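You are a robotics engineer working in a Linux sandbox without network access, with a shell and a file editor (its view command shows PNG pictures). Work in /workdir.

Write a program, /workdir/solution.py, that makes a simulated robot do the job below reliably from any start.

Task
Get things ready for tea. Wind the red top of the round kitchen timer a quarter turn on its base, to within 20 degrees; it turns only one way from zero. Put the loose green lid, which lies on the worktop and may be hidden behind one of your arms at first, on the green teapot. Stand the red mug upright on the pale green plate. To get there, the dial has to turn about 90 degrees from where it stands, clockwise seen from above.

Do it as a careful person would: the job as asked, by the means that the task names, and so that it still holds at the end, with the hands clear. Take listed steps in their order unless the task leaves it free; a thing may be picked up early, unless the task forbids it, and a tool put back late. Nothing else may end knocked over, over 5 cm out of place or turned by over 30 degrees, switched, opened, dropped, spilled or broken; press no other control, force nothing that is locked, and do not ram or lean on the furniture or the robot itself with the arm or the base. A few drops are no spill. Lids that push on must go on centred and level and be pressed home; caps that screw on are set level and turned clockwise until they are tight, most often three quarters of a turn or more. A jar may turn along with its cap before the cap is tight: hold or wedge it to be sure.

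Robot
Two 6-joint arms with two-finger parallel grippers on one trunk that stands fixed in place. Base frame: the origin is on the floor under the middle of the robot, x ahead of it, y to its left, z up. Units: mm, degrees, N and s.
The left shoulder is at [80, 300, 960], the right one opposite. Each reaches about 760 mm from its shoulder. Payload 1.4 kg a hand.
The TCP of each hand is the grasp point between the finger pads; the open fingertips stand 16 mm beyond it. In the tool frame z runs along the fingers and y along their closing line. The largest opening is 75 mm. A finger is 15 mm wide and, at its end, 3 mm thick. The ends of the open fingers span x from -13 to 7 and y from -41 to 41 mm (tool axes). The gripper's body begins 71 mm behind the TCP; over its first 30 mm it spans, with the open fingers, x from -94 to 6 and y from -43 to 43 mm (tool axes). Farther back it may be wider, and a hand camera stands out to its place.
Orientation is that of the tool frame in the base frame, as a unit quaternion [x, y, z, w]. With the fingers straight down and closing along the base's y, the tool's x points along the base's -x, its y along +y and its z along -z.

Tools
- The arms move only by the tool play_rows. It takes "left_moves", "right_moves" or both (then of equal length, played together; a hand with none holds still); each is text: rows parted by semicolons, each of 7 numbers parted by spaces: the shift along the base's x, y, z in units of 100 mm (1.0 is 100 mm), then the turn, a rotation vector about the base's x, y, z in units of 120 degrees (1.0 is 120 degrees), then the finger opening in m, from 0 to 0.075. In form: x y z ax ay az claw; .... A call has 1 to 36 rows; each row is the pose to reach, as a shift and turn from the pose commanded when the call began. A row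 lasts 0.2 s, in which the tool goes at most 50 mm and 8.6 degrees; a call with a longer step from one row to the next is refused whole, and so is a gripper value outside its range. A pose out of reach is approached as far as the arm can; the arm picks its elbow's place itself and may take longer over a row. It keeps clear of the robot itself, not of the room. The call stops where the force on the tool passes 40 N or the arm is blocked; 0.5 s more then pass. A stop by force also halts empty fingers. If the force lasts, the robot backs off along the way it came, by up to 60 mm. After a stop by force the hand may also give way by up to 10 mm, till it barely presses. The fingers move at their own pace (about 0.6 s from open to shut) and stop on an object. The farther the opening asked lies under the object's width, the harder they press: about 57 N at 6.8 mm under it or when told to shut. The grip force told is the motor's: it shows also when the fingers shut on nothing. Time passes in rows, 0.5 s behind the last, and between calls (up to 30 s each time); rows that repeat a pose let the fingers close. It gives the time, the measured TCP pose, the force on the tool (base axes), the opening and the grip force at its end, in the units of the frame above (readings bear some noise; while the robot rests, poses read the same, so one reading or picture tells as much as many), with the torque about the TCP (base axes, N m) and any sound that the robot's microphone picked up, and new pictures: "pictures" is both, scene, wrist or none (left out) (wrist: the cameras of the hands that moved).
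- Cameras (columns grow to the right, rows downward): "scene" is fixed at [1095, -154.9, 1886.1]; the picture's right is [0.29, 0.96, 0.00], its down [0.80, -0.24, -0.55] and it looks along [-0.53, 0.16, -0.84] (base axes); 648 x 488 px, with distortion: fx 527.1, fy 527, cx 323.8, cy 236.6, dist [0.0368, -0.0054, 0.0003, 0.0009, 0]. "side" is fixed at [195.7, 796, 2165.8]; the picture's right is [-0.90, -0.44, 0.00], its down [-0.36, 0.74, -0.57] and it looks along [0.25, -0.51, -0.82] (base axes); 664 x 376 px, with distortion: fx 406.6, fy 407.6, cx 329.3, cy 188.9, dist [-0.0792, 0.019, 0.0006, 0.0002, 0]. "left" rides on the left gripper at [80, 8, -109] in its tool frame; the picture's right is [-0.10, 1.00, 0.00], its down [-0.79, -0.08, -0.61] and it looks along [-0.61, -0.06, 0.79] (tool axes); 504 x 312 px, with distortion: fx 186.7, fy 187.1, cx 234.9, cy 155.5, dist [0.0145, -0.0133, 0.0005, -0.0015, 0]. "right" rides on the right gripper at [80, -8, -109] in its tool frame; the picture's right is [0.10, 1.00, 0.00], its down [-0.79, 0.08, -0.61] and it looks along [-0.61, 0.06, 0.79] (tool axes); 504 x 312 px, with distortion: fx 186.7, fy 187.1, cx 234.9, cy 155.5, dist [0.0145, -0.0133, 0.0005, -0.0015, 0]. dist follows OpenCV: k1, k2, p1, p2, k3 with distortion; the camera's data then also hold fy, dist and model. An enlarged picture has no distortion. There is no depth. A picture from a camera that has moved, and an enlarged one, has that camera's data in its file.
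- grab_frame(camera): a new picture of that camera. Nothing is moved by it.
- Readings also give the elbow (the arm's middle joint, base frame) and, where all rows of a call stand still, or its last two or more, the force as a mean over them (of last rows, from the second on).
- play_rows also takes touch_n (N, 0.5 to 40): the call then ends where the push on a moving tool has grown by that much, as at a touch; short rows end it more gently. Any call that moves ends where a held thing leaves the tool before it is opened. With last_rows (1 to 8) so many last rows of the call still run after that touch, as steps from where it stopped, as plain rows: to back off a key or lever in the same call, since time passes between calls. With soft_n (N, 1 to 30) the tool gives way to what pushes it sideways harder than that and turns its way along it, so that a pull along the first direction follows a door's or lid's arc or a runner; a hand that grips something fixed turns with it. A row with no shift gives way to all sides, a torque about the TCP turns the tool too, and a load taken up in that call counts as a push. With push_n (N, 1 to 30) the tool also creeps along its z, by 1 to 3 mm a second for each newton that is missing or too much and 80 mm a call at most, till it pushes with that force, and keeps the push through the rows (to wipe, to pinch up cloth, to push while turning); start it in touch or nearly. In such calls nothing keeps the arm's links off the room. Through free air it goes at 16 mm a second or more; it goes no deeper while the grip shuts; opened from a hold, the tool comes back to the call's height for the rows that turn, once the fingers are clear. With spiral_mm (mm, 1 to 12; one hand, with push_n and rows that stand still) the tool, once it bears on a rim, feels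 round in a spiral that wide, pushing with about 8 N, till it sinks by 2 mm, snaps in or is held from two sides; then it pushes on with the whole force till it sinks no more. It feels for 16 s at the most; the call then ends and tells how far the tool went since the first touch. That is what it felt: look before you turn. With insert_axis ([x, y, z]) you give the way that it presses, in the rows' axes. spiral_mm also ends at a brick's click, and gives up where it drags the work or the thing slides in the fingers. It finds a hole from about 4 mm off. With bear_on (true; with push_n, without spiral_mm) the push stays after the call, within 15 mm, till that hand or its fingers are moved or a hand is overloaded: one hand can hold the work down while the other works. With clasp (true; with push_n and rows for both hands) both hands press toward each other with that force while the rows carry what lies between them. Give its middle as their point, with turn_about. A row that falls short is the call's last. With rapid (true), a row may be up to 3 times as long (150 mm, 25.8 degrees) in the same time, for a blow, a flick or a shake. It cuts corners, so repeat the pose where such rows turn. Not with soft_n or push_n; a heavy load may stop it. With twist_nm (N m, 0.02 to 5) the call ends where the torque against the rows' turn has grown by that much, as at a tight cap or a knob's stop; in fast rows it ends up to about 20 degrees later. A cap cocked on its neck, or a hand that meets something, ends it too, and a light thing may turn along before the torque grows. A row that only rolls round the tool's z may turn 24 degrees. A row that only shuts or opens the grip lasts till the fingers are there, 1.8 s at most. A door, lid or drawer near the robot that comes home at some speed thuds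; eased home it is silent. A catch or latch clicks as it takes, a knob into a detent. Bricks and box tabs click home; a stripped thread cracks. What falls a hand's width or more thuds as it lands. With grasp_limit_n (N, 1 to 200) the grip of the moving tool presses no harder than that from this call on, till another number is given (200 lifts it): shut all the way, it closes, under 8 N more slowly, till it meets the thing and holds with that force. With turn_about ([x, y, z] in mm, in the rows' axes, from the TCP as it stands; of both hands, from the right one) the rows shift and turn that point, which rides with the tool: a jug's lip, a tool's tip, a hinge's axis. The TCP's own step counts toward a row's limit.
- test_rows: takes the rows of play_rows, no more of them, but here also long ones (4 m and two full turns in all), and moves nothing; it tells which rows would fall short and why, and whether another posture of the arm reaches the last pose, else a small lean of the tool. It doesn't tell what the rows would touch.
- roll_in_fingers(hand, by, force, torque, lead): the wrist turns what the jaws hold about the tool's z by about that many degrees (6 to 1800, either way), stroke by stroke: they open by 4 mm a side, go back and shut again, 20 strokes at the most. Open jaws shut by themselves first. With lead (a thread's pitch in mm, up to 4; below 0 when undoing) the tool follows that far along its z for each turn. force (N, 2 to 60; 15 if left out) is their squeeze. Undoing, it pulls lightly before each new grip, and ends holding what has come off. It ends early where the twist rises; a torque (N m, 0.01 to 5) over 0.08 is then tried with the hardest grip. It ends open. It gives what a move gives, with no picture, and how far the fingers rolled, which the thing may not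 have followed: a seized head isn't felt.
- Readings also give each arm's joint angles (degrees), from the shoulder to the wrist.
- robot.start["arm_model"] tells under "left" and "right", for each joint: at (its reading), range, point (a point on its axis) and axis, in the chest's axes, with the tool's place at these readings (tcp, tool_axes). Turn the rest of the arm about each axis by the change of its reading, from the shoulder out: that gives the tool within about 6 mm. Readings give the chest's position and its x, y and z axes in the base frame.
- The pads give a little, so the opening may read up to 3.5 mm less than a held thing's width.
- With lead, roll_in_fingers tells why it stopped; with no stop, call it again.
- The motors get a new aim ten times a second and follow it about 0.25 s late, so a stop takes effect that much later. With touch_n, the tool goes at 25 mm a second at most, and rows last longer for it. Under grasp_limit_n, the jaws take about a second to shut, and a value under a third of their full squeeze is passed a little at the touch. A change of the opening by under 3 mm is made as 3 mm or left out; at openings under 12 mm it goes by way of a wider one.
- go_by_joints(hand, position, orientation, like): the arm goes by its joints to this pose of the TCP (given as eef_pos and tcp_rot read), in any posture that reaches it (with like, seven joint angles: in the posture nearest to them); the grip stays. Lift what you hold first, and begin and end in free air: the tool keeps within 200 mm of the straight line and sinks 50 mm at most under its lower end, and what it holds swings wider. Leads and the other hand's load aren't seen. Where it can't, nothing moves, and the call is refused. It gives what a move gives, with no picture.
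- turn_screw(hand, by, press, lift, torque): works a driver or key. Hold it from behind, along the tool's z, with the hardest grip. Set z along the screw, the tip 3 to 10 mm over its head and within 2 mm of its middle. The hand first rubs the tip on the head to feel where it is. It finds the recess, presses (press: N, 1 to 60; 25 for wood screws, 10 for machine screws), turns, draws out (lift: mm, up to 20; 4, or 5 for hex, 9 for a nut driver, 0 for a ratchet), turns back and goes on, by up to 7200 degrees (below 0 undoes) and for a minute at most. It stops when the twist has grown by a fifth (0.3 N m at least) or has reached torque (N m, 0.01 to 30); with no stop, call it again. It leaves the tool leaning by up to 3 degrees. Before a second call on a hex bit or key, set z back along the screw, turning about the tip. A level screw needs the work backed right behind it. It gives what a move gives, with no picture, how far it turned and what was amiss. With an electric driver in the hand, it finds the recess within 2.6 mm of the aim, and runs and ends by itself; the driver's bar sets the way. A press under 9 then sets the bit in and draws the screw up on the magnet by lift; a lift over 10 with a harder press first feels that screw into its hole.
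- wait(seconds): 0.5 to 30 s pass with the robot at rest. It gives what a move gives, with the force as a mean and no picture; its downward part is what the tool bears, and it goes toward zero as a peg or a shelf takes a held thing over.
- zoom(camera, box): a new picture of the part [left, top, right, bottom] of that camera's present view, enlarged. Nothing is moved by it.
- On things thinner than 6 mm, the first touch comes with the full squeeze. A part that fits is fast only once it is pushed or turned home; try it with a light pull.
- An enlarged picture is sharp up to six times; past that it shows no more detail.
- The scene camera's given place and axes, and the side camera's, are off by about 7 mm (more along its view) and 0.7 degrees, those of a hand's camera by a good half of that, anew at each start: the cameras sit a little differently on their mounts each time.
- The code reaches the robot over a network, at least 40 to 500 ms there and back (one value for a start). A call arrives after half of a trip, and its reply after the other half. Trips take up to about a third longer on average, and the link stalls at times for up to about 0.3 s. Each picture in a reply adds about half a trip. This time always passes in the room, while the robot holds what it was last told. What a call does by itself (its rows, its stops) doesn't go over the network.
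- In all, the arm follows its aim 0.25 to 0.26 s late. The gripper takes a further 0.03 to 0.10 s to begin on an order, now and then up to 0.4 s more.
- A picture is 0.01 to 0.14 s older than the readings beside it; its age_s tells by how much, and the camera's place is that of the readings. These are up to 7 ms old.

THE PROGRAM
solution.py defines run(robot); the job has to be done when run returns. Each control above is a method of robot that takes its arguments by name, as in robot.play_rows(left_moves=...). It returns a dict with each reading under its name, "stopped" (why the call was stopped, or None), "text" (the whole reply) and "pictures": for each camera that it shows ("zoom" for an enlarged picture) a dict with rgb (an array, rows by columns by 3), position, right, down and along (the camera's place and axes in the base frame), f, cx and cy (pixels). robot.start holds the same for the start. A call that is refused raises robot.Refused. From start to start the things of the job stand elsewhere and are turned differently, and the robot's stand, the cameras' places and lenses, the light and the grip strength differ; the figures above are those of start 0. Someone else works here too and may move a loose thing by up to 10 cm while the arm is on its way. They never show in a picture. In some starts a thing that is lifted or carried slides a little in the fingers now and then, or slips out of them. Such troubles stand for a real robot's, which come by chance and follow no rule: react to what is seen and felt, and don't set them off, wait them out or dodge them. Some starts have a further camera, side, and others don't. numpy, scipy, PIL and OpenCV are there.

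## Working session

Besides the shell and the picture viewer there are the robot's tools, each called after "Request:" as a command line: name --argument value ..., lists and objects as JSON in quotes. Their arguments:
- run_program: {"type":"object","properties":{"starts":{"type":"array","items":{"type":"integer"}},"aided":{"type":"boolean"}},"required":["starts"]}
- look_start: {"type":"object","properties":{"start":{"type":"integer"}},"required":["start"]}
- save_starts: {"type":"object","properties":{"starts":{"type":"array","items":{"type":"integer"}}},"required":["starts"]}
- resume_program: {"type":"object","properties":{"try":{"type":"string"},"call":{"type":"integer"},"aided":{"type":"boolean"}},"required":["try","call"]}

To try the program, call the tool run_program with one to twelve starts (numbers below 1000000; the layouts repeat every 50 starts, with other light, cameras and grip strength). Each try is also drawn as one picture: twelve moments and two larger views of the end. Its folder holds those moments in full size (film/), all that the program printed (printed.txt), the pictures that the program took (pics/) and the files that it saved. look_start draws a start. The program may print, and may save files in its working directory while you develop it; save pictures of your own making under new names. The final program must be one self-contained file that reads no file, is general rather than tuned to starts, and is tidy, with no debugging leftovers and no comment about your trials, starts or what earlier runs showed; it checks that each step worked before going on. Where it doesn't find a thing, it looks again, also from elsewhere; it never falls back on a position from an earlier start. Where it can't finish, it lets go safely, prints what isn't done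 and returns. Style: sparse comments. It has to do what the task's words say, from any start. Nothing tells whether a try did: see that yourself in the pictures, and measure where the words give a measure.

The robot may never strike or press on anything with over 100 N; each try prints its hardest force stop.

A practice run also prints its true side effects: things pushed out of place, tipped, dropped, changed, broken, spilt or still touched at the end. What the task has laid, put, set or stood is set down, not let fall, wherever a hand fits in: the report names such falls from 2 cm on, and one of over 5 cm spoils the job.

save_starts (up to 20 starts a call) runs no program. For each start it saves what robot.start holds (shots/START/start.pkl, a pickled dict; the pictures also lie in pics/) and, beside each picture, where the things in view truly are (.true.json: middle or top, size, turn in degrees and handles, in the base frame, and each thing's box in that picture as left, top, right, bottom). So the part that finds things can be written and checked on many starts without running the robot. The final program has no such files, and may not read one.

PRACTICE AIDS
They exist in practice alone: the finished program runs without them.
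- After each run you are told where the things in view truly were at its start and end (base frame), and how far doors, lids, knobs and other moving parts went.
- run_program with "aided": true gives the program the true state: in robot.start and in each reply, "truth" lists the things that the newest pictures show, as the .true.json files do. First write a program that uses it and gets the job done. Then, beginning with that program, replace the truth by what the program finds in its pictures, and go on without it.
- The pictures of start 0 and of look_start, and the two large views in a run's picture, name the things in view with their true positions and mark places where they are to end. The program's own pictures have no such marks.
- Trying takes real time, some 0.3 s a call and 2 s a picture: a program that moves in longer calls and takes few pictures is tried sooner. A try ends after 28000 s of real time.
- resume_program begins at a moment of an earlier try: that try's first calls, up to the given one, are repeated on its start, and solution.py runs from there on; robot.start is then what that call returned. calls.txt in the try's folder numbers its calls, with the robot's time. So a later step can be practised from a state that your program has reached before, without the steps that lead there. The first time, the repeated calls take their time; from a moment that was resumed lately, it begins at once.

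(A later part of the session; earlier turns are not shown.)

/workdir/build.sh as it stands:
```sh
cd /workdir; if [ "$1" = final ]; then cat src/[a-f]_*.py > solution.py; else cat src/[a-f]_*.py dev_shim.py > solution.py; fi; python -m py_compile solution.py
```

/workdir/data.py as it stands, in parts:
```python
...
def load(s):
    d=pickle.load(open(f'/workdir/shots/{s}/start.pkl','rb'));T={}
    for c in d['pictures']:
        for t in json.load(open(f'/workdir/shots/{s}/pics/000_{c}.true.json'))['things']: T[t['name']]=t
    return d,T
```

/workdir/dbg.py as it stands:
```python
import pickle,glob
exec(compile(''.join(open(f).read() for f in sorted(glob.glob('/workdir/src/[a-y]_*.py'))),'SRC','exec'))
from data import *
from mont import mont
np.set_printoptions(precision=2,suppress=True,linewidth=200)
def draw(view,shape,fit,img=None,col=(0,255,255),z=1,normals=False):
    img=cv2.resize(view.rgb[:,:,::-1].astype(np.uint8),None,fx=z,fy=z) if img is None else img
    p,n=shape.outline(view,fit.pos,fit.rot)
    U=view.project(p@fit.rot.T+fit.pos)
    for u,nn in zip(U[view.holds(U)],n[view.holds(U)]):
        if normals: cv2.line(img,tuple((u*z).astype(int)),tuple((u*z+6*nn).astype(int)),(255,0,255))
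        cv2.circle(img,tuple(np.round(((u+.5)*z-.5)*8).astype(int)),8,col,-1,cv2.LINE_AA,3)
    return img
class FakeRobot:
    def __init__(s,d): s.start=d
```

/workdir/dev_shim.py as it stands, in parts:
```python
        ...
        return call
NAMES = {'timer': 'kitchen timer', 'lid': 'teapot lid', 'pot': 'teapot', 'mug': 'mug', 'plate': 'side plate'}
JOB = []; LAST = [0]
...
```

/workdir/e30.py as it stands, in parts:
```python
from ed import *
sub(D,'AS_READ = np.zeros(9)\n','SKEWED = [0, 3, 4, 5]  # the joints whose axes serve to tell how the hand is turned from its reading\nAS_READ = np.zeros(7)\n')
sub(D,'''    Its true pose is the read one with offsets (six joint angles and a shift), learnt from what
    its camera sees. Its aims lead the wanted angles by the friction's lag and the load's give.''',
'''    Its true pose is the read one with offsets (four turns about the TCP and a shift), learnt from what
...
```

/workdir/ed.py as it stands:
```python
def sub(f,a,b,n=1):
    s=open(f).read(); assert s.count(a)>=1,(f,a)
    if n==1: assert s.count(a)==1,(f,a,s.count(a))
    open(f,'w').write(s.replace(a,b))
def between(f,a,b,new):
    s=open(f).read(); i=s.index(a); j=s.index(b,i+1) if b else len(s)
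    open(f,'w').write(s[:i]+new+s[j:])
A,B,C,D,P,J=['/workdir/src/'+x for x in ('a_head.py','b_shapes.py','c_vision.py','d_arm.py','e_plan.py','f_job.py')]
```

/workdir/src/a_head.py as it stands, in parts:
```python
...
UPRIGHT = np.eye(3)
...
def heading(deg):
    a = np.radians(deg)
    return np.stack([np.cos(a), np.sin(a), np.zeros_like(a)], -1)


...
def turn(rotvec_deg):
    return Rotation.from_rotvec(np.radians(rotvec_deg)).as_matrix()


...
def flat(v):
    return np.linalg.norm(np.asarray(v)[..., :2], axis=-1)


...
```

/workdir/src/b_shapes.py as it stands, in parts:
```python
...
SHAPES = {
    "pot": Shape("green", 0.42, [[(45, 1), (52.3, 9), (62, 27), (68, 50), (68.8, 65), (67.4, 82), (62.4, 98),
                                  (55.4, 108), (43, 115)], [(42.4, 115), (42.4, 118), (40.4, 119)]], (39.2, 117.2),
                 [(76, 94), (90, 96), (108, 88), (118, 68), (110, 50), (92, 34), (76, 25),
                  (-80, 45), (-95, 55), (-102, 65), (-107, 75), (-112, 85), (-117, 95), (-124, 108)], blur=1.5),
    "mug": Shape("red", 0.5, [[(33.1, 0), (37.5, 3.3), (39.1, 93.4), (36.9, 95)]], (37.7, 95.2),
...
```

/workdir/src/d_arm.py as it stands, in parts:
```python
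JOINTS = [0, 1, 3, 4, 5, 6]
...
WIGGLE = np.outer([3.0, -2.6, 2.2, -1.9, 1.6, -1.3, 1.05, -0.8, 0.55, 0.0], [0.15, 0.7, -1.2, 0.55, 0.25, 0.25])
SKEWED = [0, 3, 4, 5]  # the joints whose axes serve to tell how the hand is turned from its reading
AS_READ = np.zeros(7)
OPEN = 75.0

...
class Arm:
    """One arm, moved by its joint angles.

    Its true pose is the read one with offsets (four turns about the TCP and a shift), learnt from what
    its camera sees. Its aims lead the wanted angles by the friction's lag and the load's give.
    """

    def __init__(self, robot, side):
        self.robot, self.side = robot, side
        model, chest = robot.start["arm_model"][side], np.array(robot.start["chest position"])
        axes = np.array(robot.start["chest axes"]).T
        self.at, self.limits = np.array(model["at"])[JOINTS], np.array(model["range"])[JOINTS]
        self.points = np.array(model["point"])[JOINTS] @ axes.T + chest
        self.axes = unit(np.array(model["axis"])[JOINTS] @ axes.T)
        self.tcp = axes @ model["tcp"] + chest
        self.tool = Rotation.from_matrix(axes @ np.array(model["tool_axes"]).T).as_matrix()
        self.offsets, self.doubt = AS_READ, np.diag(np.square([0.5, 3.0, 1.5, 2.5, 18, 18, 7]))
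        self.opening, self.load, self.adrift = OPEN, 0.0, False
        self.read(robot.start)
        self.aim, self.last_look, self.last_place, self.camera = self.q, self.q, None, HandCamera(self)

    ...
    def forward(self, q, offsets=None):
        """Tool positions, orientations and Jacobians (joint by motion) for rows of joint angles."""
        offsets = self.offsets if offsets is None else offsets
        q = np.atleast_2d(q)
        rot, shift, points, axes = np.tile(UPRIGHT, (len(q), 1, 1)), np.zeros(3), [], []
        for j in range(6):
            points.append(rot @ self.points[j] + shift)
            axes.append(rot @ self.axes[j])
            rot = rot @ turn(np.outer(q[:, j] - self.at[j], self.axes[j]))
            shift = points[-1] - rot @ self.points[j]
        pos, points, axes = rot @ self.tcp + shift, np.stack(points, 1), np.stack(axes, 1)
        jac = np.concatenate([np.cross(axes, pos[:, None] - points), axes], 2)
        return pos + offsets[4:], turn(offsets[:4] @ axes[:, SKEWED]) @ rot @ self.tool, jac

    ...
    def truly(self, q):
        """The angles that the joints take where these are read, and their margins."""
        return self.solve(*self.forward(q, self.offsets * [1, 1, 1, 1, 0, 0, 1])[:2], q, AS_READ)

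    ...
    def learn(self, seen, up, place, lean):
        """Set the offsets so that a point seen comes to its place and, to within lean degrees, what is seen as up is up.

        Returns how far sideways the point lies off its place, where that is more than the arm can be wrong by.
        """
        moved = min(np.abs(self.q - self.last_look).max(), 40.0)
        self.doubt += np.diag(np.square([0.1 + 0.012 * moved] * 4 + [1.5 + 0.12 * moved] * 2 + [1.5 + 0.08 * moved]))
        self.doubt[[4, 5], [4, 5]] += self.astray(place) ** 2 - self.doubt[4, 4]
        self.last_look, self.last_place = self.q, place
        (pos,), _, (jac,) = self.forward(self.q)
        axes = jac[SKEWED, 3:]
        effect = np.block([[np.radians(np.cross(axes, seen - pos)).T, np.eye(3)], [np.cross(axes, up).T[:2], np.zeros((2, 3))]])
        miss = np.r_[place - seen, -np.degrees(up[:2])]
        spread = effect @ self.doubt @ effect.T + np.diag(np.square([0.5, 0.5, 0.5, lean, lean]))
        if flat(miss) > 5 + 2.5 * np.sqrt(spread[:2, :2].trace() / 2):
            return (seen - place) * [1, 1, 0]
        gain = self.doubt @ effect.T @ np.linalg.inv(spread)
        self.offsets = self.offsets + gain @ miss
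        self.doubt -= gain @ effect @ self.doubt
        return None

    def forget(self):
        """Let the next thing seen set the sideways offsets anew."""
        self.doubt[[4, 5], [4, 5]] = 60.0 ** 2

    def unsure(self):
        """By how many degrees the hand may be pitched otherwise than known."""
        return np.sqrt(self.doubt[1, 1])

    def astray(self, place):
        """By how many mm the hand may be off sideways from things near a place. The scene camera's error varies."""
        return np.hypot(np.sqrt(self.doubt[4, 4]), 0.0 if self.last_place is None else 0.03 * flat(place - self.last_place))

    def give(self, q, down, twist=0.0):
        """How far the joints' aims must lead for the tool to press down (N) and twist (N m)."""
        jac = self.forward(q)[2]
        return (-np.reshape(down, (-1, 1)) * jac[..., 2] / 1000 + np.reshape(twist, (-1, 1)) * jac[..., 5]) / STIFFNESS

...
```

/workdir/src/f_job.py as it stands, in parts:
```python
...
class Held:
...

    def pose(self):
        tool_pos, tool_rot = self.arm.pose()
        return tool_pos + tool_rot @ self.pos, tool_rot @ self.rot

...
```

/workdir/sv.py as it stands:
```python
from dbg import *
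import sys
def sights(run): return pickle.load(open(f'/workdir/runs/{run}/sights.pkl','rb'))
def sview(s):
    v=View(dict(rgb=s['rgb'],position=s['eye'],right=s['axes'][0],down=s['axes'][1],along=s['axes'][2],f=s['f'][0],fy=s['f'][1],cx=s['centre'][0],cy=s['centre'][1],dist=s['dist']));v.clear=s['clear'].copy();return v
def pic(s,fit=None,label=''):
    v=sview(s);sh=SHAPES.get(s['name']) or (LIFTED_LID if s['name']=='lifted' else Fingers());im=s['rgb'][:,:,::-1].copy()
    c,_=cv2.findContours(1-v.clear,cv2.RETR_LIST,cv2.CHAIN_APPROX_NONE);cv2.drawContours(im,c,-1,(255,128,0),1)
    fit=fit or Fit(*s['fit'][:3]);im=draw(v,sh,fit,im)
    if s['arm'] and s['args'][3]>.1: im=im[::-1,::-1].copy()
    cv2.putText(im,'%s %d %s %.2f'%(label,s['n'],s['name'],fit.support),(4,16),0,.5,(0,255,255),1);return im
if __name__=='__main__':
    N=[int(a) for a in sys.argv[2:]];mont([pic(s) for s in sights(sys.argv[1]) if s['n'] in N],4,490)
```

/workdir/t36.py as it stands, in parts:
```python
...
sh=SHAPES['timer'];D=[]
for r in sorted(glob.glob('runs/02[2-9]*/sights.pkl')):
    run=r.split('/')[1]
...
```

View /workdir/runs/029_start27/film.png

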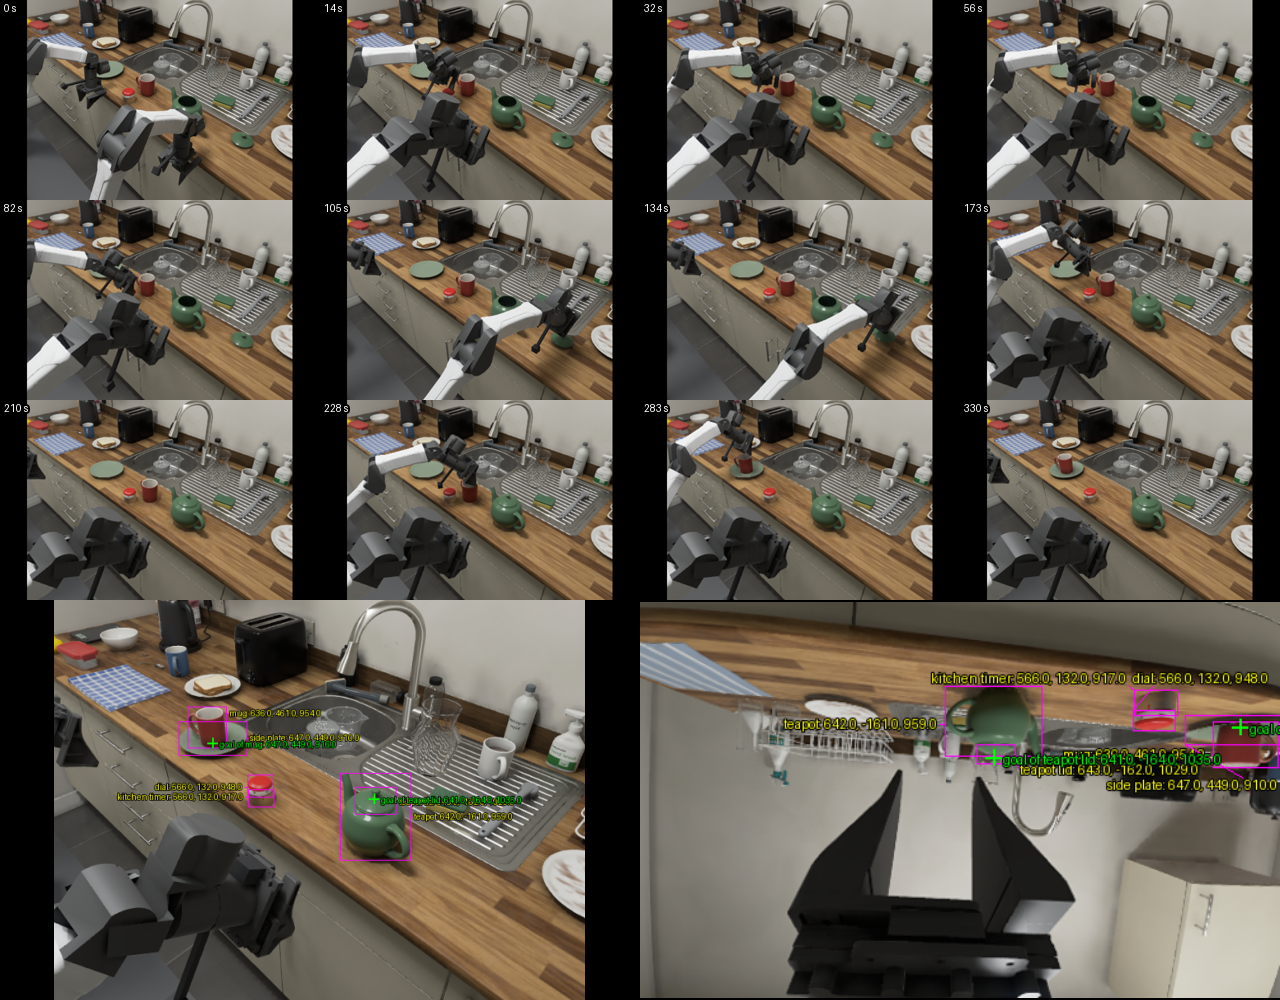

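```bash
cd /workdir && sed -n '/^ 12 .*plan_stroke/,/^ 69 /p' runs/029_start27/trace.txt | grep -vE 'far off|confirm' | cut -c1-170; echo ...; sed -n '/^105 .*FORGET/,/^130 .*plan_take/p' runs/029_start27/trace.txt | grep -vE 'far off|confirm' | cut -c1-170
```

```text
 12   6.9 plan_stroke ['left', 46.0, 20.2, 51.5]
 13  13.7   play l 13 by [ 235.9 -178.6 -103.4] err [2.  0.  3.4] q [ 28.  30.  66.  49. 122.  38.] F [ 6.  -1.9  3.2]  
 15  13.7   see timer wrist off [-56.3 -39.3  21.6] tilt [-6.1 -6.6] sup 0.92 score 0.66 
 17  15.4   see timer wrist off [-0.3 -0.3 -0. ] tilt [-6.3 -6.4] sup 0.88 score 0.66 
 17  15.4   learn l [0. 0. 0. 0. 0. 0. 0.] MOVED [-62.9 -33.5   0. ]
 18  15.4 RECOVER Outdated the timer keeps moving
 18  15.4 plan_stroke ['left', 46.0, 35.0, 51.5]
 19  19.9   play l 12 by [-65.9 -63.2 -14.7] err [0.5 1.  0.6] q [ 41.  38.  53.  75. 134.  70.] F [ 2.3 -1.8  2.4]  
 21  19.9   see timer wrist off [  0.1 -12.8  11.5] tilt [-7.  -5.5] sup 0.96 score 0.79 
 23  21.7   see timer wrist off [-0.3  1.1 -0.5] tilt [-6.  -4.4] sup 0.84 score 0.79 
 23  21.7   learn l [-0.   5.   0.9 -2.6  5.7  4.6 -9.5] 
 24  24.1   play l 6 by [79.8 54.6 -3.1] err [ 1.  -0.   0.3] q [ 29.  37.  58.  56. 129.  58.] F [ 1.  -1.   0.4]  
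 25  24.1   see timer wrist off [5.8 9.  7.3] tilt [-1.2 -1.6] sup 0.86 score 0.82 
 27  25.6   see timer wrist off [-0.1  0.2 -0.1] tilt [-1.1 -1.5] sup 0.85 score 0.82 
 27  25.6   learn l [ -0.3   6.8   1.8  -1.    2.3  -5.9 -16.6] 
 28  29.2   play l 3 by [ 2.4 10.6  6.9] err [-1.  -0.8 -1.8] q [ 28.  34.  62.  52. 128.  54.] F [ 7.7 -5.6  3.8] W 
 29  32.3   play l 2 by [1.  0.8 1.8] err [-0.1 -0.4 -0. ] q [ 28.  34.  62.  52. 128.  54.] F [-0.1  0.2 -0.8] W 
 30  32.3   see timer wrist off [ 0.6 -1.4  2.1] tilt [-0.6 -1. ] sup 0.88 score 0.77 
 30  32.3   learn l [ -0.3   7.2   1.9  -1.1   2.8  -5.4 -18.5] 
 31  36.3   play l 5 by [ -0.5  -0.1 -30. ] err [-1.  -0.9 -0.7] q [ 28.  33.  70.  44. 128.  54.] F [ 0.2  0.1 -0.1] W 
 32  36.3   see timer wrist off [ 0.2 -0.6 -0.3] tilt [-0.3 -0.8] sup 0.88 score 0.83 
 33  36.3 DIAL 0 zero 249 unchecked 0 marks [0.8 0.8 0.7] | true 0.0 base -20.0
 34  38.6   grip 0.0 -> 61.3 16.7
      TRUTH moved kitchen timer [560.0, 136.0, 917.0] [561.0, 134.0, 917.0] -22.0 0
 35  46.1   play l 34 by [-0.4  2.5  0. ] err [-1.7  4.8  9.6] q [19. 18. 96. 12. 91.  3.] F [-2.3  0.4  1.3]  
 36  47.1   grip 75.0 -> 75.0 0.0
 37  48.5   play l 4 by [-0.  0. 34.] err [ 0.6  1.  -6.2] q [19. 18. 91. 18. 91.  3.] F [ 0.9  0.  -2.1]  
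 38  48.5   see timer wrist off [-2.   4.  11.4] tilt [-0.4 -1. ] sup 0.88 score 0.55 
 40  50.0   see timer wrist off [-0.2 -0.  -0.1] tilt [-0.5 -0.8] sup 0.88 score 0.55 
 40  50.0   learn l [ -0.3   7.7   2.1  -0.9   6.   -9.9 -29.7] 
 41  50.0 DIAL 49 zero 200 unchecked 51 marks [0.] | true 48.1 base -22.0
 41  50.0 plan_stroke ['left', 46.0, 40.0, 54.0]
 42  56.1   play l 18 by [-35.7 -31.6  19.3] err [ 0.6  0.2 -1.8] q [ 33.  34.  54.  66. 131.  67.] F [ 3.5 -2.4  1.8]  
 45  56.1   see timer wrist off [  3.9  -8.9 -13.2] tilt [-0.1 -0.6] sup 0.86 score 0.77 
 47  58.2   see timer wrist off [-0. -0.  0.] tilt [-0.2 -0.5] sup 0.84 score 0.77 
 47  58.2   learn l [ -0.5   7.9   2.3  -0.8   2.7  -1.8 -16.7] 
 48  60.0   play l 4 by [ 37.2  20.6 -23. ] err [-0.5 -1.3 -2.2] q [ 29.  37.  57.  56. 130.  61.] F [-5.3  1.3 -0.4]  
 49  60.0   see timer wrist off [2.7 3.2 0.4] tilt [ 0.2 -0.5] sup 0.83 score 0.80 
 49  60.0   learn l [ -0.7   8.1   2.3  -0.7   0.7  -4.7 -17.1] 
 50  63.5   play l 2 by [2.6 4.3 2.5] err [-0.4 -0.8 -2.1] q [ 28.  37.  58.  56. 129.  60.] F [-1.1  2.  -1. ] W 
 51  66.6   play l 2 by [0.4 0.8 2.1] err [-0.3  0.2 -1.7] q [ 28.  37.  57.  56. 129.  59.] F [ 4.4 -2.2  0.3] W 
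 52  66.6   see timer wrist off [ 0.5 -0.9  1.3] tilt [ 0.2 -0.4] sup 0.84 score 0.79 
 52  66.6   learn l [ -0.7   8.2   2.2  -0.7   0.7  -3.7 -18.3] 
 53  71.3   play l 5 by [  0.3  -1.2 -29.1] err [0.7 0.7 0.8] q [ 28.  36.  65.  49. 129.  60.] F [ 5.3 -4.7  2.2] W 
 54  71.3   see timer wrist off [-0.3  0.3 -0.4] tilt [ 0.3 -0.3] sup 0.82 score 0.82 
 55  71.3 DIAL 48 zero 201 unchecked 0 marks [0.8 0.8 0.8] | true 46.0 base -22.0
 56  74.1   grip 0.0 -> 61.0 16.2
      TRUTH moved kitchen timer [562.0, 134.0, 917.0] [564.0, 133.0, 917.0] -27.0 0
 57  81.9   play l 35 by [-0.6  2.6 -0. ] err [-1.2  4.6 10.1] q [20. 19. 96. 11. 92.  4.] F [-0.9 -0.7  2.6]  
 58  82.9   grip 75.0 -> 75.0 0.1
 59  84.4   play l 4 by [-0.  0. 34.] err [ 0.   0.3 -4.7] q [19. 18. 90. 18. 91.  4.] F [ 4.7 -1.3 -0.9]  
 60  84.4   see timer wrist off [-2.6  4.7 11.9] tilt [-0.2 -0.1] sup 0.87 score 0.55 
 62  85.8   see timer wrist off [ 0.   0.2 -0.3] tilt [-0.3 -0. ] sup 0.88 score 0.55 
 62  85.8   learn l [ -0.7   8.2   2.2  -0.8   3.2  -8.9 -29.7] 
 63  85.8 DIAL 98 zero 151 unchecked 54 marks [0.] | true 94.3 base -27.0
 64  89.9   play l 15 by [-256.8  181.7  130.6] err [-0.4 -1.8 -0.1] q [ -8. -45. 114.  48.  80.  -4.] F [ 0.3 -0.7 -1.3]  
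 65  89.9 DIAL 98 zero 151 unchecked 54 marks [] | true 94.0 base -27.0
 66  93.7   play r 14 by [193.1 324.5 -94.9] err [ 0.7 -1.3  1.3] q [ 31.  24.  79.  25.  68. -16.] F [1.5 0.4 0.9]  
 67  93.7   see timer wrist off [ 2.4 15.1  3.4] tilt [1.9 0.8] sup 0.89 score 1.00 
 69  95.1   see timer wrist off [ 0.1  0.  -0.1] tilt [1.8 0.8] sup 0.88 score 1.00 
...
105 164.3 FORGET left [ -0.7   8.2   2.2  -0.8   3.2  -8.9 -29.7]
106 164.3   see mug wrist off [-64.  -19.1 -11.3] tilt [-0.5 -0.4] sup 0.78 score 0.81 
108 165.8   see mug wrist off [-0.8  0.5  0.5] tilt [-0.4 -0.4] sup 0.72 score 0.69 
108 165.8   learn l [ -0.8   7.6   2.2  -1.   66.8   9.9 -21.5] 
108 165.8 plan_take ['left', 54.0, -49.2, -1.0]
109 169.4   grip 44.0 -> 44.0 0.0
110 172.9   play l 9 by [165.8 -56.4 -65.2] err [-1.1  0.   1. ] q [  8.  32.  54.  49.  59. -31.] F [ 7.2 -0.8  4.6]  
113 172.9   see mug wrist off [-0.1  1.3  7.3] tilt [-1.  -0.8] sup 0.80 score 0.82 
113 172.9   learn l [ -0.8   7.7   2.7  -0.6  67.6   6.7 -28.2] 
114 178.7   play l 6 by [ 59.1 -64.9 -18.3] err [ 3.5 -0.1  3.5] q [ 12.  46.  41.  38.  58. -24.] F [8.8 0.2 4. ]  
115 178.7   see mug wrist off [-1.4 -7.8  6.8] tilt [-0.8 -0.2] sup 0.72 score 0.75 
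117 180.3   see mug wrist off [ 0.5 -0.1  0.2] tilt [-0.8 -0.3] sup 0.72 score 0.77 
117 180.3   learn l [ -0.2   7.7   2.2  -1.   68.   14.3 -35.1] 
118 185.3   play l 3 by [-4.2 -7.5 13.3] err [ 0.7  0.5 -2.3] q [ 13.  46.  39.  40.  59. -22.] F [ 0.9 -0.7  0.4] W 
119 188.5   play l 2 by [-0.7 -0.5  2.3] err [ 0.5  0.6 -1.2] q [ 13.  45.  40.  39.  60. -22.] F [-5.2  0.7 -3.4] W 
120 188.5   see mug wrist off [0.8 0.2 0.8] tilt [-0.8 -0.4] sup 0.76 score 0.77 
120 188.5   learn l [ -0.1   7.8   2.3  -1.1  67.8  13.4 -35.8] 
121 196.1   play l 6 by [ -0.2   0.4 -40.1] err [-0.5  0.5  0.8] q [ 13.  42.  55.  27.  59. -22.] F [-1.4  0.  -0.2] W 
122 196.1   see mug wrist off [-3.6 -0.7 -3.5] tilt [-0.9 -0.2] sup 0.68 score 0.80 
      TRUTH moved mug [666.0, 135.0, 947.0] [674.0, 133.0, 948.0] 92.0 1
123 198.2   grip 0.0 -> 6.7 47.2
123 198.2 plan_slide [0.0, 0.0, 0.0]
      !! 124 play_rows stopped in row 10 (left hand): the held thing left the tool; the commanded pose is now the measured one {}
124 201.1 RECOVER Trouble the left arm stopped: stopped in row 10 (left hand): the held thing left the tool; the commanded pose is now the measured one
125 202.3   grip 44.0 -> 44.2 0.1
127 209.9   play l 18 by [-412.4  196.    75. ] err [ 0.9 -1.   1.6] q [  6. -54. 111.  60.  92.   4.] F [-0.1  3.4 -4.6]  
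130 209.9 plan_take ['left', 51.0, -23.7, -1.0]
```

```bash
cd /workdir && cat > t38.py <<'E'
# which error model fits the hands' true poses
from sv import *
import glob
from scipy.optimize import least_squares
NAMES = {'timer': 'kitchen timer', 'lid': 'teapot lid', 'pot': 'teapot', 'mug': 'mug', 'plate': 'side plate'}
d,_=load(0); ARM={h:Arm(FakeRobot(d),h) for h in('left','right')}
def truth(T,name):
    t=T[NAMES[name]];c=np.array(t['centre'])+{'pot':3,'mug':-19}.get(name,0)*heading(t['yaw']);c[2]=900;return c
def data(run,side):
    out=[];last=None
    for s in sights(run):
        n=s['name']
        if n in('timer','lid','mug') and s['args'][3]==4.0 and s['arm'] and s['arm'][0]==side and s['fit'][2]>.68 and not s['held'] and s['args'][0][2]<945 and NAMES[n] in s['T']:
            if s['T'][NAMES[n]]['centre'][2]>950 : continue
            (p,R),q=s['arm'][1],s['arm'][2]; m=SHAPES[n].middle
            row=(q,(s['fit'][0]+s['fit'][1]@m-p)@R,s['fit'][1][:,2]@R,truth(s['T'],n)+m,n,s['n'])
            if last is not None and np.abs(q-last).max()<.05: out[-1]=row
            else: out.append(row)
            last=q
    return out
def res(x,arm,D,model,prior=True):
    Q=np.array([r[0] for r in D]);M=np.array([r[1] for r in D]);U=np.array([r[2] for r in D]);W=np.array([r[3] for r in D])
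    if model=='B': p,R,_=arm.forward(Q,x[:7]);pr=x[:7]/[.5,3,1.5,2.5,8,8,10]
    if model=='A': p,R,_=arm.forward(Q+x[:6],AS_READ);p=p+x[6:9];pr=x[:9]/[1,3,3,4,3,3,8,8,10]
    if model=='C':
        p0,_,_=arm.forward(Q,AS_READ);p,R,_=arm.forward(Q+x[:6],AS_READ);p=p0+x[9]*(p-p0)+x[6:9];pr=np.r_[x[:9]/[1,3,3,4,3,3,8,8,10],x[9]-.5]
    e=p+np.einsum('nij,nj->ni',R,M)-W;u=np.degrees(np.einsum('nij,nj->ni',R,U)[:,:2])
    return np.r_[e.ravel()/1.5,u.ravel()/.7,pr] if prior else (e,u)
if __name__=='__main__':
  for r in sorted(glob.glob('runs/02[2-9]*/sights.pkl'))+sorted(glob.glob('runs/03*/sights.pkl')):
    run=r.split('/')[1]
    for side in ARM:
        D=data(run,side)
        if len(D)<9: continue
        o=[]
        for model,n in(('B',7),('A',9),('C',10)):
            x=least_squares(res,np.zeros(n),args=(ARM[side],D,model),loss='soft_l1').x;e,u=res(x,ARM[side],D,model,False)
            o.append('%s %.1f/%.1f %.1f '%(model,np.median(flat(e)),np.median(np.abs(e[:,2])),np.median(flat(u)))+str(x.round(1)).replace('  ',' '))
        print(run,side[0],len(D),' | '.join(o))
E
python t38.py | cut -c1-260
```

```text
022_start17 l 13 B 1.0/0.2 0.4 [-0.2 0.5 -0.3 4.1 1.6 0.2 -0.8] | A 0.9/0.3 0.5 [ 0.  0.1 0.2 0.1 -0.3 3.9 1.8 3.5 1.9] | C 0.7/0.3 0.4 [-0.2 -0.2 0.7 -0.1 -0.3 4.  2.  0.7 0.9 0.6]
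022_start27 l 21 B 4.5/6.1 0.4 [ 1.  8.  2.1 -1.3  7.7  6.8 -19.1] | A 1.1/0.5 0.3 [ 1.7 1.1 -1.7 8.7 2.3 -0.9 32.3 5. -4.2] | C 1.1/0.5 0.4 [ 1.6 1.1 -1.7 8.6 2.2 -1. 32.5 4.5 -3.6 1. ]
022_start4 l 32 B 1.2/0.3 0.4 [-0.2 2.1 -0.1 0.1 2.  2. -4.4] | A 1.0/0.2 0.4 [-0.3 0.6 1.2 0.3 0.1 0.1 4.2 -2.6 11. ] | C 0.9/0.3 0.3 [-0.8 1.8 2.1 -1.7 0.1 0.2 1. -0.8 4.7 0.3]
022_start8 l 23 B 1.4/0.4 0.4 [-1.1 2.6 2.7 1.5 2.6 -1.5 -5.7] | A 1.1/0.4 0.4 [ 1.6 0.6 1.9 0.3 2.9 1.8 12.2 5.7 13.8] | C 1.1/0.4 0.5 [-0.1 2.1 4.2 -3.4 3.3 2.1 1.6 -4.7 10.  0.4]
027_start15 r 19 B 1.3/0.5 0.3 [ 0.3 0.7 -2.8 -0.5 0.5 -2.6 -0.4] | A 1.1/0.4 0.3 [-0.6 0.6 0.7 -0.5 -2.8 -0.5 1. -2.5 8.3] | C 1.1/0.4 0.3 [-0.6 0.6 0.7 -0.5 -2.8 -0.6 1. -2.6 8.2 1. ]
027_start16 l 14 B 3.4/0.9 0.2 [ 0.  6.6 -0.2  2.3 10.1 16.4 -18.3] | A 0.7/0.4 0.2 [ 0.1 0.4 1.2 4.8 -0.2 2.1 26.  3.1 0.2] | C 0.8/0.2 0.2 [ 0. -0.  1.9 4.6 -0.2 2.1 25.3 2.7 -1.1 0.9]
027_start27 l 17 B 5.1/7.7 0.4 [ 0.1  7.8  1.5 -1.7  6.  9.5 -19.5] | A 1.6/0.5 0.5 [ -0.6  1.5 -1.9  8.6  2.  -1.2 24.2 -12.7 -8.1] | C 1.3/0.2 0.4 [ -0.2  1.7 -1.9  8.1  1.7 -1.5 26.4 -10.6 -3.8  1.2]
027_start29 l 14 B 1.8/0.5 0.2 [-0.6 0.6 -0.5 1.  2.9 0.8 -3.7] | A 1.5/0.3 0.2 [ 0. -0.3 1.9 -0.9 -0.6 0.9 5.3 2.4 3.9] | C 1.3/0.2 0.2 [ 0.1 -0.2 1. -0.2 -0.5 0.9 7.5 5.3 3.8 1.6]
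027_start36 r 13 B 1.8/0.6 0.7 [ 0.1  4.1 -0.1 -5.9  6.4  2.2 -13.1] | A 0.9/0.3 0.7 [ 0.7 0.7 1.6 1.3 1. -5.1 12.5 3.2 10. ] | C 1.3/0.4 0.6 [ 0.3 1.3 3.5 -0.8 0.5 -5.6 7.5 3.3 -1.7 0.3]
027_start7 l 33 B 1.3/0.2 0.2 [-0.7 1. -0.7 -2.6 3.  2. -4. ] | A 1.3/0.2 0.2 [ 0.3 0.1 1.1 -0.2 -0.7 -2.6 6.8 3.7 4.7] | C 1.2/0.3 0.2 [ 0.3 0.  1.  0. -0.7 -2.6 8.6 4.2 5.6 1.3]
028_start1 r 18 B 1.2/0.6 0.4 [-0.2 1.9 0.1 -3.1 1.9 -1. -3.7] | A 0.7/0.3 0.4 [ 0.3 0.5 0.4 1.  0.4 -2.9 5.6 1.2 5.4] | C 0.6/0.4 0.4 [ 0.2 0.3 0.8 0.8 0.4 -2.9 5.5 1.3 4.2 0.8]
028_start16 l 15 B 3.8/1.2 0.3 [ 0.1  6.7 -0.2  2.3  9.7 15.5 -18.8] | A 0.8/0.3 0.3 [ 0.1 0.3 1.  5.2 -0.1 2.2 26.3 2.8 -1. ] | C 0.9/0.2 0.3 [ 0.1 -0.2 1.7 5. -0.1 2.3 25.7 2.2 -2.7 0.9]
028_start2 l 17 B 2.9/2.9 0.4 [ 1.5 3.6 -0. -1.3 2.3 5.4 -9.1] | A 0.8/0.3 0.3 [ 1.  0.6 -0.7 3.8 0.2 -1.4 15.4 8.6 -2.2] | C 0.7/0.3 0.4 [ 0.8 0.6 -0.6 3.6 0.1 -1.5 15.7 7.2 -0.5 1.1]
028_start27 l 17 B 4.0/1.4 0.4 [ -0.  8.  2.2 -0.6  4.9  9.9 -15.3] | A 1.0/0.4 0.4 [ 0.3 1.4 -2.8 9.6 2.3 -0.4 26.9 -5.5 -9.9] | C 0.8/0.3 0.4 [ 0.4 2.5 -2.6 8.  2.1 -0.6 26.6 -5.  3.8 1.3]
028_start3 l 13 B 2.2/0.3 0.4 [-0.3 -0.3 0.3 -2.1 0.9 -2.2 0.5] | A 1.2/0.3 0.3 [ 0.3 0.9 0.2 -1.3 0.3 -2. -2.2 0.9 7.4] | C 1.4/0.3 0.4 [-0.4 -2.9 0.9 1.9 0.4 -1.9 -1.9 2.  7. -0.4]
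028_start36 r 11 B 2.1/0.9 0.3 [ 0.1  3.6  1.8 -4.6  5.1  2.8 -13.1] | A 1.0/0.5 0.3 [ 1.  1.  0.1 2.4 2. -4.4 11.1 2.3 5.3] | C 1.0/0.4 0.2 [ 1.  0.9 0.4 2.2 2. -4.4 10.8 2.3 4.3 0.9]
028_start5 l 20 B 1.6/1.0 0.4 [-0.3 3.8 2.9 1.9 3.4 3.8 -7.9] | A 0.9/0.2 0.3 [ 1.4 -0.4 0.1 3.9 2.3 1.2 19.2 3.4 -6. ] | C 0.8/0.4 0.3 [ 1.4 -0.2 -0.1 3.7 2.2 1. 20.3 4. -5.  1.1]
028_start7 l 40 B 1.2/0.3 0.2 [-0.7 0.9 -0.9 -2.7 2.9 1.9 -4. ] | A 1.1/0.3 0.2 [ 0.5 -0.2 1.4 -0.2 -0.8 -2.7 8.5 5.9 3.2] | C 0.9/0.3 0.2 [ 0.5 -0.3 1.2 -0. -0.8 -2.8 9.9 6.2 3.7 1.3]
029_start17 l 17 B 1.4/0.6 0.7 [ 0.2 0.7 -0.1 4.  1.1 -0.4 -1. ] | A 0.7/0.2 0.7 [ 0.3 0.4 0.2 0. -0.  3.8 2.4 4.8 4.3] | C 0.7/0.3 0.7 [ 0.3 0.4 0.1 0.1 -0.  3.9 2.2 3.7 3.  0.8]
029_start27 l 33 B 4.5/6.0 0.3 [ 0.5  8.1  2.1 -1.  7.7  9.4 -20.2] | A 1.4/0.6 0.4 [ 1.4 1.4 -1.9 8.8 2. -1. 31.5 4.8 -8.4] | C 1.1/0.4 0.3 [ 1.1 1.5 -1.9 8.5 1.9 -1.1 32.7 2.5 -5.7 1.1]
```

```bash
cd /workdir && python - <<'E'
from sv import *
for s in (27,16,17,7,2):
    d,_=load(s)
    for h in ('left','right'):
        a=Arm(FakeRobot(d),h);m=d['arm_model'][h]
        print(s,h,'ja',np.array(d[h+'_joint angles'])[JOINTS],'at',a.at,'q',a.q,'pos',d[h+'_eef_pos'],'tcp',a.tcp)
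print(a.points,a.axes,a.limits)
E
cat > t39.py <<'E'
from t38 import *
def res2(x,arm,D,model,prior=True):
    Q=np.array([r[0] for r in D]);M=np.array([r[1] for r in D]);U=np.array([r[2] for r in D]);W=np.array([r[3] for r in D])
    p,R,_=arm.forward(Q+x[:6],AS_READ);q0=arm.q
    p=p+x[6:9]+(arm.forward(q0,AS_READ)[0]-arm.forward(q0+x[:6],AS_READ)[0])
    pr=x[:9]/[1,2,2,4,3,3,4,4,4]
    e=p+np.einsum('nij,nj->ni',R,M)-W;u=np.degrees(np.einsum('nij,nj->ni',R,U)[:,:2])
    return np.r_[e.ravel()/1.5,u.ravel()/.7,pr] if prior else (e,u)
if __name__=='__main__':
  for r in sorted(glob.glob('runs/02[2-9]*/sights.pkl'))+sorted(glob.glob('runs/03*/sights.pkl')):
    run=r.split('/')[1];d,_=load(int(run.split('start')[1])%50)
    for side in ARM:
        D=data(run,side)
        if len(D)<9: continue
        arm=Arm(FakeRobot(d),side)
        x=least_squares(res2,np.zeros(9),args=(arm,D,0),loss='soft_l1').x;e,u=res2(x,arm,D,0,False)
        print(run,side[0],len(D),'%.1f/%.1f %.1f '%(np.median(flat(e)),np.median(np.abs(e[:,2])),np.median(flat(u))),x.round(1))
E
python t39.py
```

```text
27 left ja [ 0.3 26.5 93.2 59.7 90.5 -0.2] at [ 0.3  26.52 93.25 59.69 90.46 -0.23] q [ 0.29 26.55 93.2  59.79 90.46 -0.17] pos [398.6, 299.7, 886.0] tcp [398.8 299.7 885.9]
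27 right ja [-0.1 26.7 93.3 59.9 89.6 -0.2] at [-0.12 26.74 93.33 59.85 89.61 -0.25] q [-0.14 26.67 93.46 59.76 89.54 -0.25] pos [397.2, -299.6, 884.5] tcp [ 397.4 -299.7  884.6]
16 left ja [-0.2  4.9 87.2 84.8 90.4 -0.3] at [-0.24  4.86 87.17 84.8  90.39 -0.33] q [-0.29  4.82 87.18 84.78 90.32 -0.42] pos [318.7, 302.5, 1032.1] tcp [ 318.7  302.4 1032. ]
16 right ja [-36.2   1.4  90.8  87.8  90.3 -35.9] at [-36.21   1.42  90.77  87.83  90.27 -35.87] q [-36.19   1.38  90.87  87.79  90.32 -35.84] pos [236.1, -461.9, 1034.1] tcp [ 236.3 -462.  1034.3]
17 left ja [-0.3 26.7 93.2 59.9 90.3 -0.3] at [-0.31 26.68 93.24 59.88 90.34 -0.28] q [-0.29 26.67 93.3  59.8  90.35 -0.3 ] pos [397.7, 302.9, 885.0] tcp [397.7 303.  885.2]
17 right ja [-0.2 26.8 93.4 60.  90.4 -0.3] at [-0.25 26.76 93.42 60.   90.38 -0.33] q [-0.21 26.78 93.38 60.07 90.45 -0.33] pos [396.0, -302.8, 884.4] tcp [ 396.1 -302.8  884.3]
7 left ja [ 0.1 26.6 92.9 60.4 90.5 -0.2] at [ 0.13 26.64 92.9  60.36 90.51 -0.2 ] q [ 0.12 26.61 92.94 60.34 90.46 -0.22] pos [397.6, 300.8, 886.9] tcp [397.7 300.9 886.9]
7 right ja [-0.3 26.8 93.1 60.6 90.4 -0.3] at [-0.32 26.84 93.07 60.61 90.35 -0.32] q [-0.34 26.74 93.19 60.54 90.34 -0.34] pos [395.2, -303.3, 885.5] tcp [ 395.4 -303.2  885.4]
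2 left ja [ 0.1 26.8 93.2 59.6 89.6 -0.2] at [ 0.14 26.75 93.25 59.57 89.6  -0.22] q [ 0.14 26.85 93.12 59.69 89.54 -0.32] pos [398.8, 298.2, 884.5] tcp [398.7 298.3 884.5]
2 right ja [-0.2 26.8 93.3 59.9 90.4 -0.2] at [-0.24 26.79 93.34 59.88 90.35 -0.22] q [-0.21 26.78 93.35 59.86 90.45 -0.21] pos [396.8, -302.6, 884.2] tcp [ 396.8 -302.5  884.2]
[[  59.9 -299.9  919. ]
 [  79.9 -300.   959.9]
 [ 198.9 -300.5 1195.6]
 [ 440.9 -301.5 1124.5]
 [ 480.4 -301.7 1050.5]
 [ 440.9 -301.7 1015.2]] [[ 0.    0.    1.  ]
 [ 0.    1.    0.  ]
 [ 0.    1.    0.  ]
 [ 0.    1.    0.  ]
 [-1.    0.    0.  ]
 [-0.   -0.01 -1.  ]] [[-148.  173.]
 [ -88.  118.]
 [   2.  175.]
 [ -88.   88.]
 [   2.  178.]
 [-118.  118.]]
022_start17 l 13 0.9/0.3 0.5  [ 0.1  0.3  0.1  0.1 -0.3  3.9  0.4  0.   0.9]
022_start27 l 21 1.1/0.6 0.3  [ 1.5  0.8 -1.4  8.7  2.3 -1.   3.3  2.5  4.5]
022_start4 l 32 1.0/0.2 0.4  [-0.2  0.6  1.1  0.4 -0.   0.1 -4.3 -0.6  5. ]
022_start8 l 23 1.1/0.4 0.4  [1.8 0.6 1.9 0.3 2.9 1.8 0.5 4.4 4.3]
027_start15 r 19 1.1/0.4 0.3  [-0.6  0.6  0.7 -0.5 -2.8 -0.5 -1.5  1.3  2.7]
027_start16 l 14 0.8/0.3 0.2  [ 0.2  0.4  1.   5.1 -0.2  2.1  2.2  0.6 -1.8]
027_start27 l 17 1.5/0.5 0.6  [-0.5  1.  -2.1  9.2  2.  -1.3 -2.5 -3.2 -1. ]
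027_start29 l 14 1.5/0.3 0.2  [ 0.1 -0.3  1.7 -0.7 -0.6  0.9 -0.1  0.3 -1.4]
027_start36 r 13 0.9/0.3 0.7  [ 0.7  0.7  1.5  1.5  1.  -5.1 -2.4  0.2  1.8]
027_start7 l 33 1.2/0.2 0.2  [ 0.3  0.1  1.2 -0.2 -0.7 -2.6  1.2  2.2  0.3]
028_start1 r 18 0.7/0.3 0.4  [ 0.3  0.5  0.4  1.   0.4 -2.8 -1.2 -2.3  3. ]
028_start16 l 15 0.8/0.3 0.3  [ 0.2  0.3  0.8  5.4 -0.2  2.2  1.8  0.2 -1.6]
028_start2 l 17 0.8/0.3 0.4  [ 1.   0.5 -0.6  3.7  0.1 -1.5  2.6  4.   0.5]
028_start27 l 17 1.1/0.4 0.4  [ 0.1  0.8 -2.7 10.   2.2 -0.6  0.4 -1.3  1.7]
028_start3 l 13 1.3/0.3 0.3  [ 0.3  1.   0.4 -1.6  0.3 -2.   0.3  1.5  0.9]
028_start36 r 11 1.0/0.5 0.3  [ 1.   0.8  0.3  2.4  2.  -4.4 -1.2 -1.4  1.7]
028_start5 l 20 0.9/0.2 0.3  [ 1.5 -0.6  0.2  3.9  2.3  1.2  3.3  0.9 -0.5]
028_start7 l 40 1.0/0.3 0.2  [ 0.6 -0.2  1.4 -0.2 -0.8 -2.7  2.   2.7 -0.3]
029_start17 l 17 0.8/0.2 0.7  [ 0.4  0.5  0.3 -0.2 -0.1  3.8  0.7  0.4  1.4]
029_start27 l 33 1.4/0.5 0.4  [ 1.3  1.2 -1.9  8.9  2.  -1.   3.4  3.3 -0.1]
```

```bash
cd /workdir && cat > t40.py <<'E'
# replay the offsets filter over recorded looks
from t38 import *
import sys
def load_all():
    f='/tmp/looks.pkl'
    try: return pickle.load(open(f,'rb'))
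    except Exception: pass
    out=[]
    for r in sorted(glob.glob('runs/02[2-9]*/sights.pkl')):
        run=r.split('/')[1];d,_=load(int(run.split('start')[1])%50);d={k:v for k,v in d.items()}
        for side in ARM:
            D=data(run,side)
            if len(D)>=3: out.append((run,side,D))
    pickle.dump(out,open(f,'wb'));return out
E=[];F=[]
for run,side,D in load_all():
    d,_=load(int(run.split('start')[1])%50);arm=Arm(FakeRobot(d),side);rg=np.random.default_rng(1);sh=np.r_[rg.normal(0,12,2),0];last=None
    for k,(q,m,u,w,n,call) in enumerate(D):
        arm.q=q;p,R=arm.pose();e=p+R@m-w-sh
        if k and flat(e)<40: (E if n==last else F).append(np.r_[e,np.degrees((R@u)[:2])])
        last=n;arm.learn(p+R@m,R@u,w+sh,1)
for X in (E,F):
    X=np.abs(np.array(X));print(len(X),'median',np.median(X,0),'90%',np.percentile(X,90,axis=0),'98%',np.percentile(X,98,axis=0))
E
python t40.py
python - <<'E'
from ed import *
sub(D,'''SKEWED = [0, 3, 4, 5]  # the joints whose axes serve to tell how the hand is turned from its reading
AS_READ = np.zeros(7)
''','''AS_READ = np.zeros(9)
SIDEWAYS = [6, 7]
''')
sub(D,'''    Its true pose is the read one with offsets (four turns about the TCP and a shift), learnt from what
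    its camera sees. Its aims lead the wanted angles by the friction's lag and the load's give.''',
'''    Its true pose follows from the read angles with offsets, learnt from what its camera sees: one for each
    joint, which leave the TCP of the first pose in place, and a shift, most of it the scene camera's error.
    Its aims lead the wanted angles by the friction's lag and the load's give.''')
sub(D,'[0.5, 3.0, 1.5, 2.5, 18, 18, 7]','[0.7, 0.7, 1.3, 3.3, 1.5, 2.5, 18, 18, 4]')
between(D,'        q = np.atleast_2d(q)\n        rot, shift','    def pose(self):','''        q = np.vstack([self.at, q]) + offsets[:6]
        rot, shift, points, axes = np.tile(UPRIGHT, (len(q), 1, 1)), np.zeros(3), [], []
        for j in range(6):
            points.append(rot @ self.points[j] + shift)
            axes.append(rot @ self.axes[j])
            rot = rot @ turn(np.outer(q[:, j] - self.at[j], self.axes[j]))
            shift = points[-1] - rot @ self.points[j]
        pos, points, axes = rot @ self.tcp + shift, np.stack(points, 1), np.stack(axes, 1)
        jac = np.concatenate([np.cross(axes, pos[:, None] - points), axes], 2)
        return pos[1:] - pos[0] + self.tcp + offsets[6:], rot[1:] @ self.tool, jac[1:]

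''')
sub(D,'self.offsets * [1, 1, 1, 1, 0, 0, 1]','np.r_[self.offsets[:6], 0, 0, self.offsets[8]]')
between(D,'        self.doubt += np.diag(np.square([0.1 +','        miss = np.r_[place - seen','''        self.doubt += np.diag(np.square([0.03 + 0.003 * moved] * 6 + [1.5 + 0.08 * moved] * 2 + [1.0 + 0.03 * moved]))
        self.doubt[SIDEWAYS, SIDEWAYS] += self.astray(place) ** 2 - self.astray() ** 2
        self.last_look, self.last_place = self.q, place
        (pos, _), _, (jac, first) = self.forward([self.q, self.at])
        shifts = np.radians(jac[:, :3] - first[:, :3] + np.cross(jac[:, 3:], seen - pos))
        effect = np.block([[shifts.T, np.eye(3)], [np.cross(jac[:, 3:], up).T[:2], np.zeros((2, 3))]])
''')
sub(D,'self.doubt[[4, 5], [4, 5]] = 60.0 ** 2','self.doubt[SIDEWAYS, SIDEWAYS] = 60.0 ** 2')
sub(D,'return np.sqrt(self.doubt[1, 1])','return np.sqrt(self.doubt[1:4, 1:4].sum())')
between(D,'    def astray(self, place):','    def give(','''    def astray(self, place=None):
        """By how many mm the hand may be off sideways, also from things near a place: the scene camera's error varies."""
        far = 0.0 if place is None or self.last_place is None else flat(place - self.last_place)
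        return np.sqrt(self.doubt[SIDEWAYS, SIDEWAYS].mean() + (0.03 * far) ** 2)

''')
E
python t40.py
```

```text
381 median [1.12 0.98 0.47 0.18 0.2 ] 90% [2.87 3.98 3.31 0.54 0.55] 98% [4.56 6.4  9.52 1.05 0.89]
28 median [2.38 2.95 2.27 0.32 0.46] 90% [ 5.12 10.96  7.55  0.71  0.94] 98% [ 8.17 13.75 15.13  0.79  1.1 ]
381 median [0.94 0.87 0.41 0.17 0.19] 90% [2.19 2.62 1.09 0.52 0.61] 98% [3.24 4.56 1.83 1.   0.99]
28 median [2.41 1.78 1.19 0.34 0.52] 90% [5.77 3.67 3.27 0.63 0.84] 98% [9.53 6.41 6.41 0.83 1.28]
```

```bash
cd /workdir && sed -i 's/^SCENE_SHIFT = .*/SCENE_SHIFT = np.array([0.0, 0, 0])/' dev_shim.py && sh build.sh && time python t5.py | cut -c1-200 | grep -E "can|no " ; echo done
```

```text
done
real	1m17.267s
user	1m13.899s
sys	0m3.527s
```

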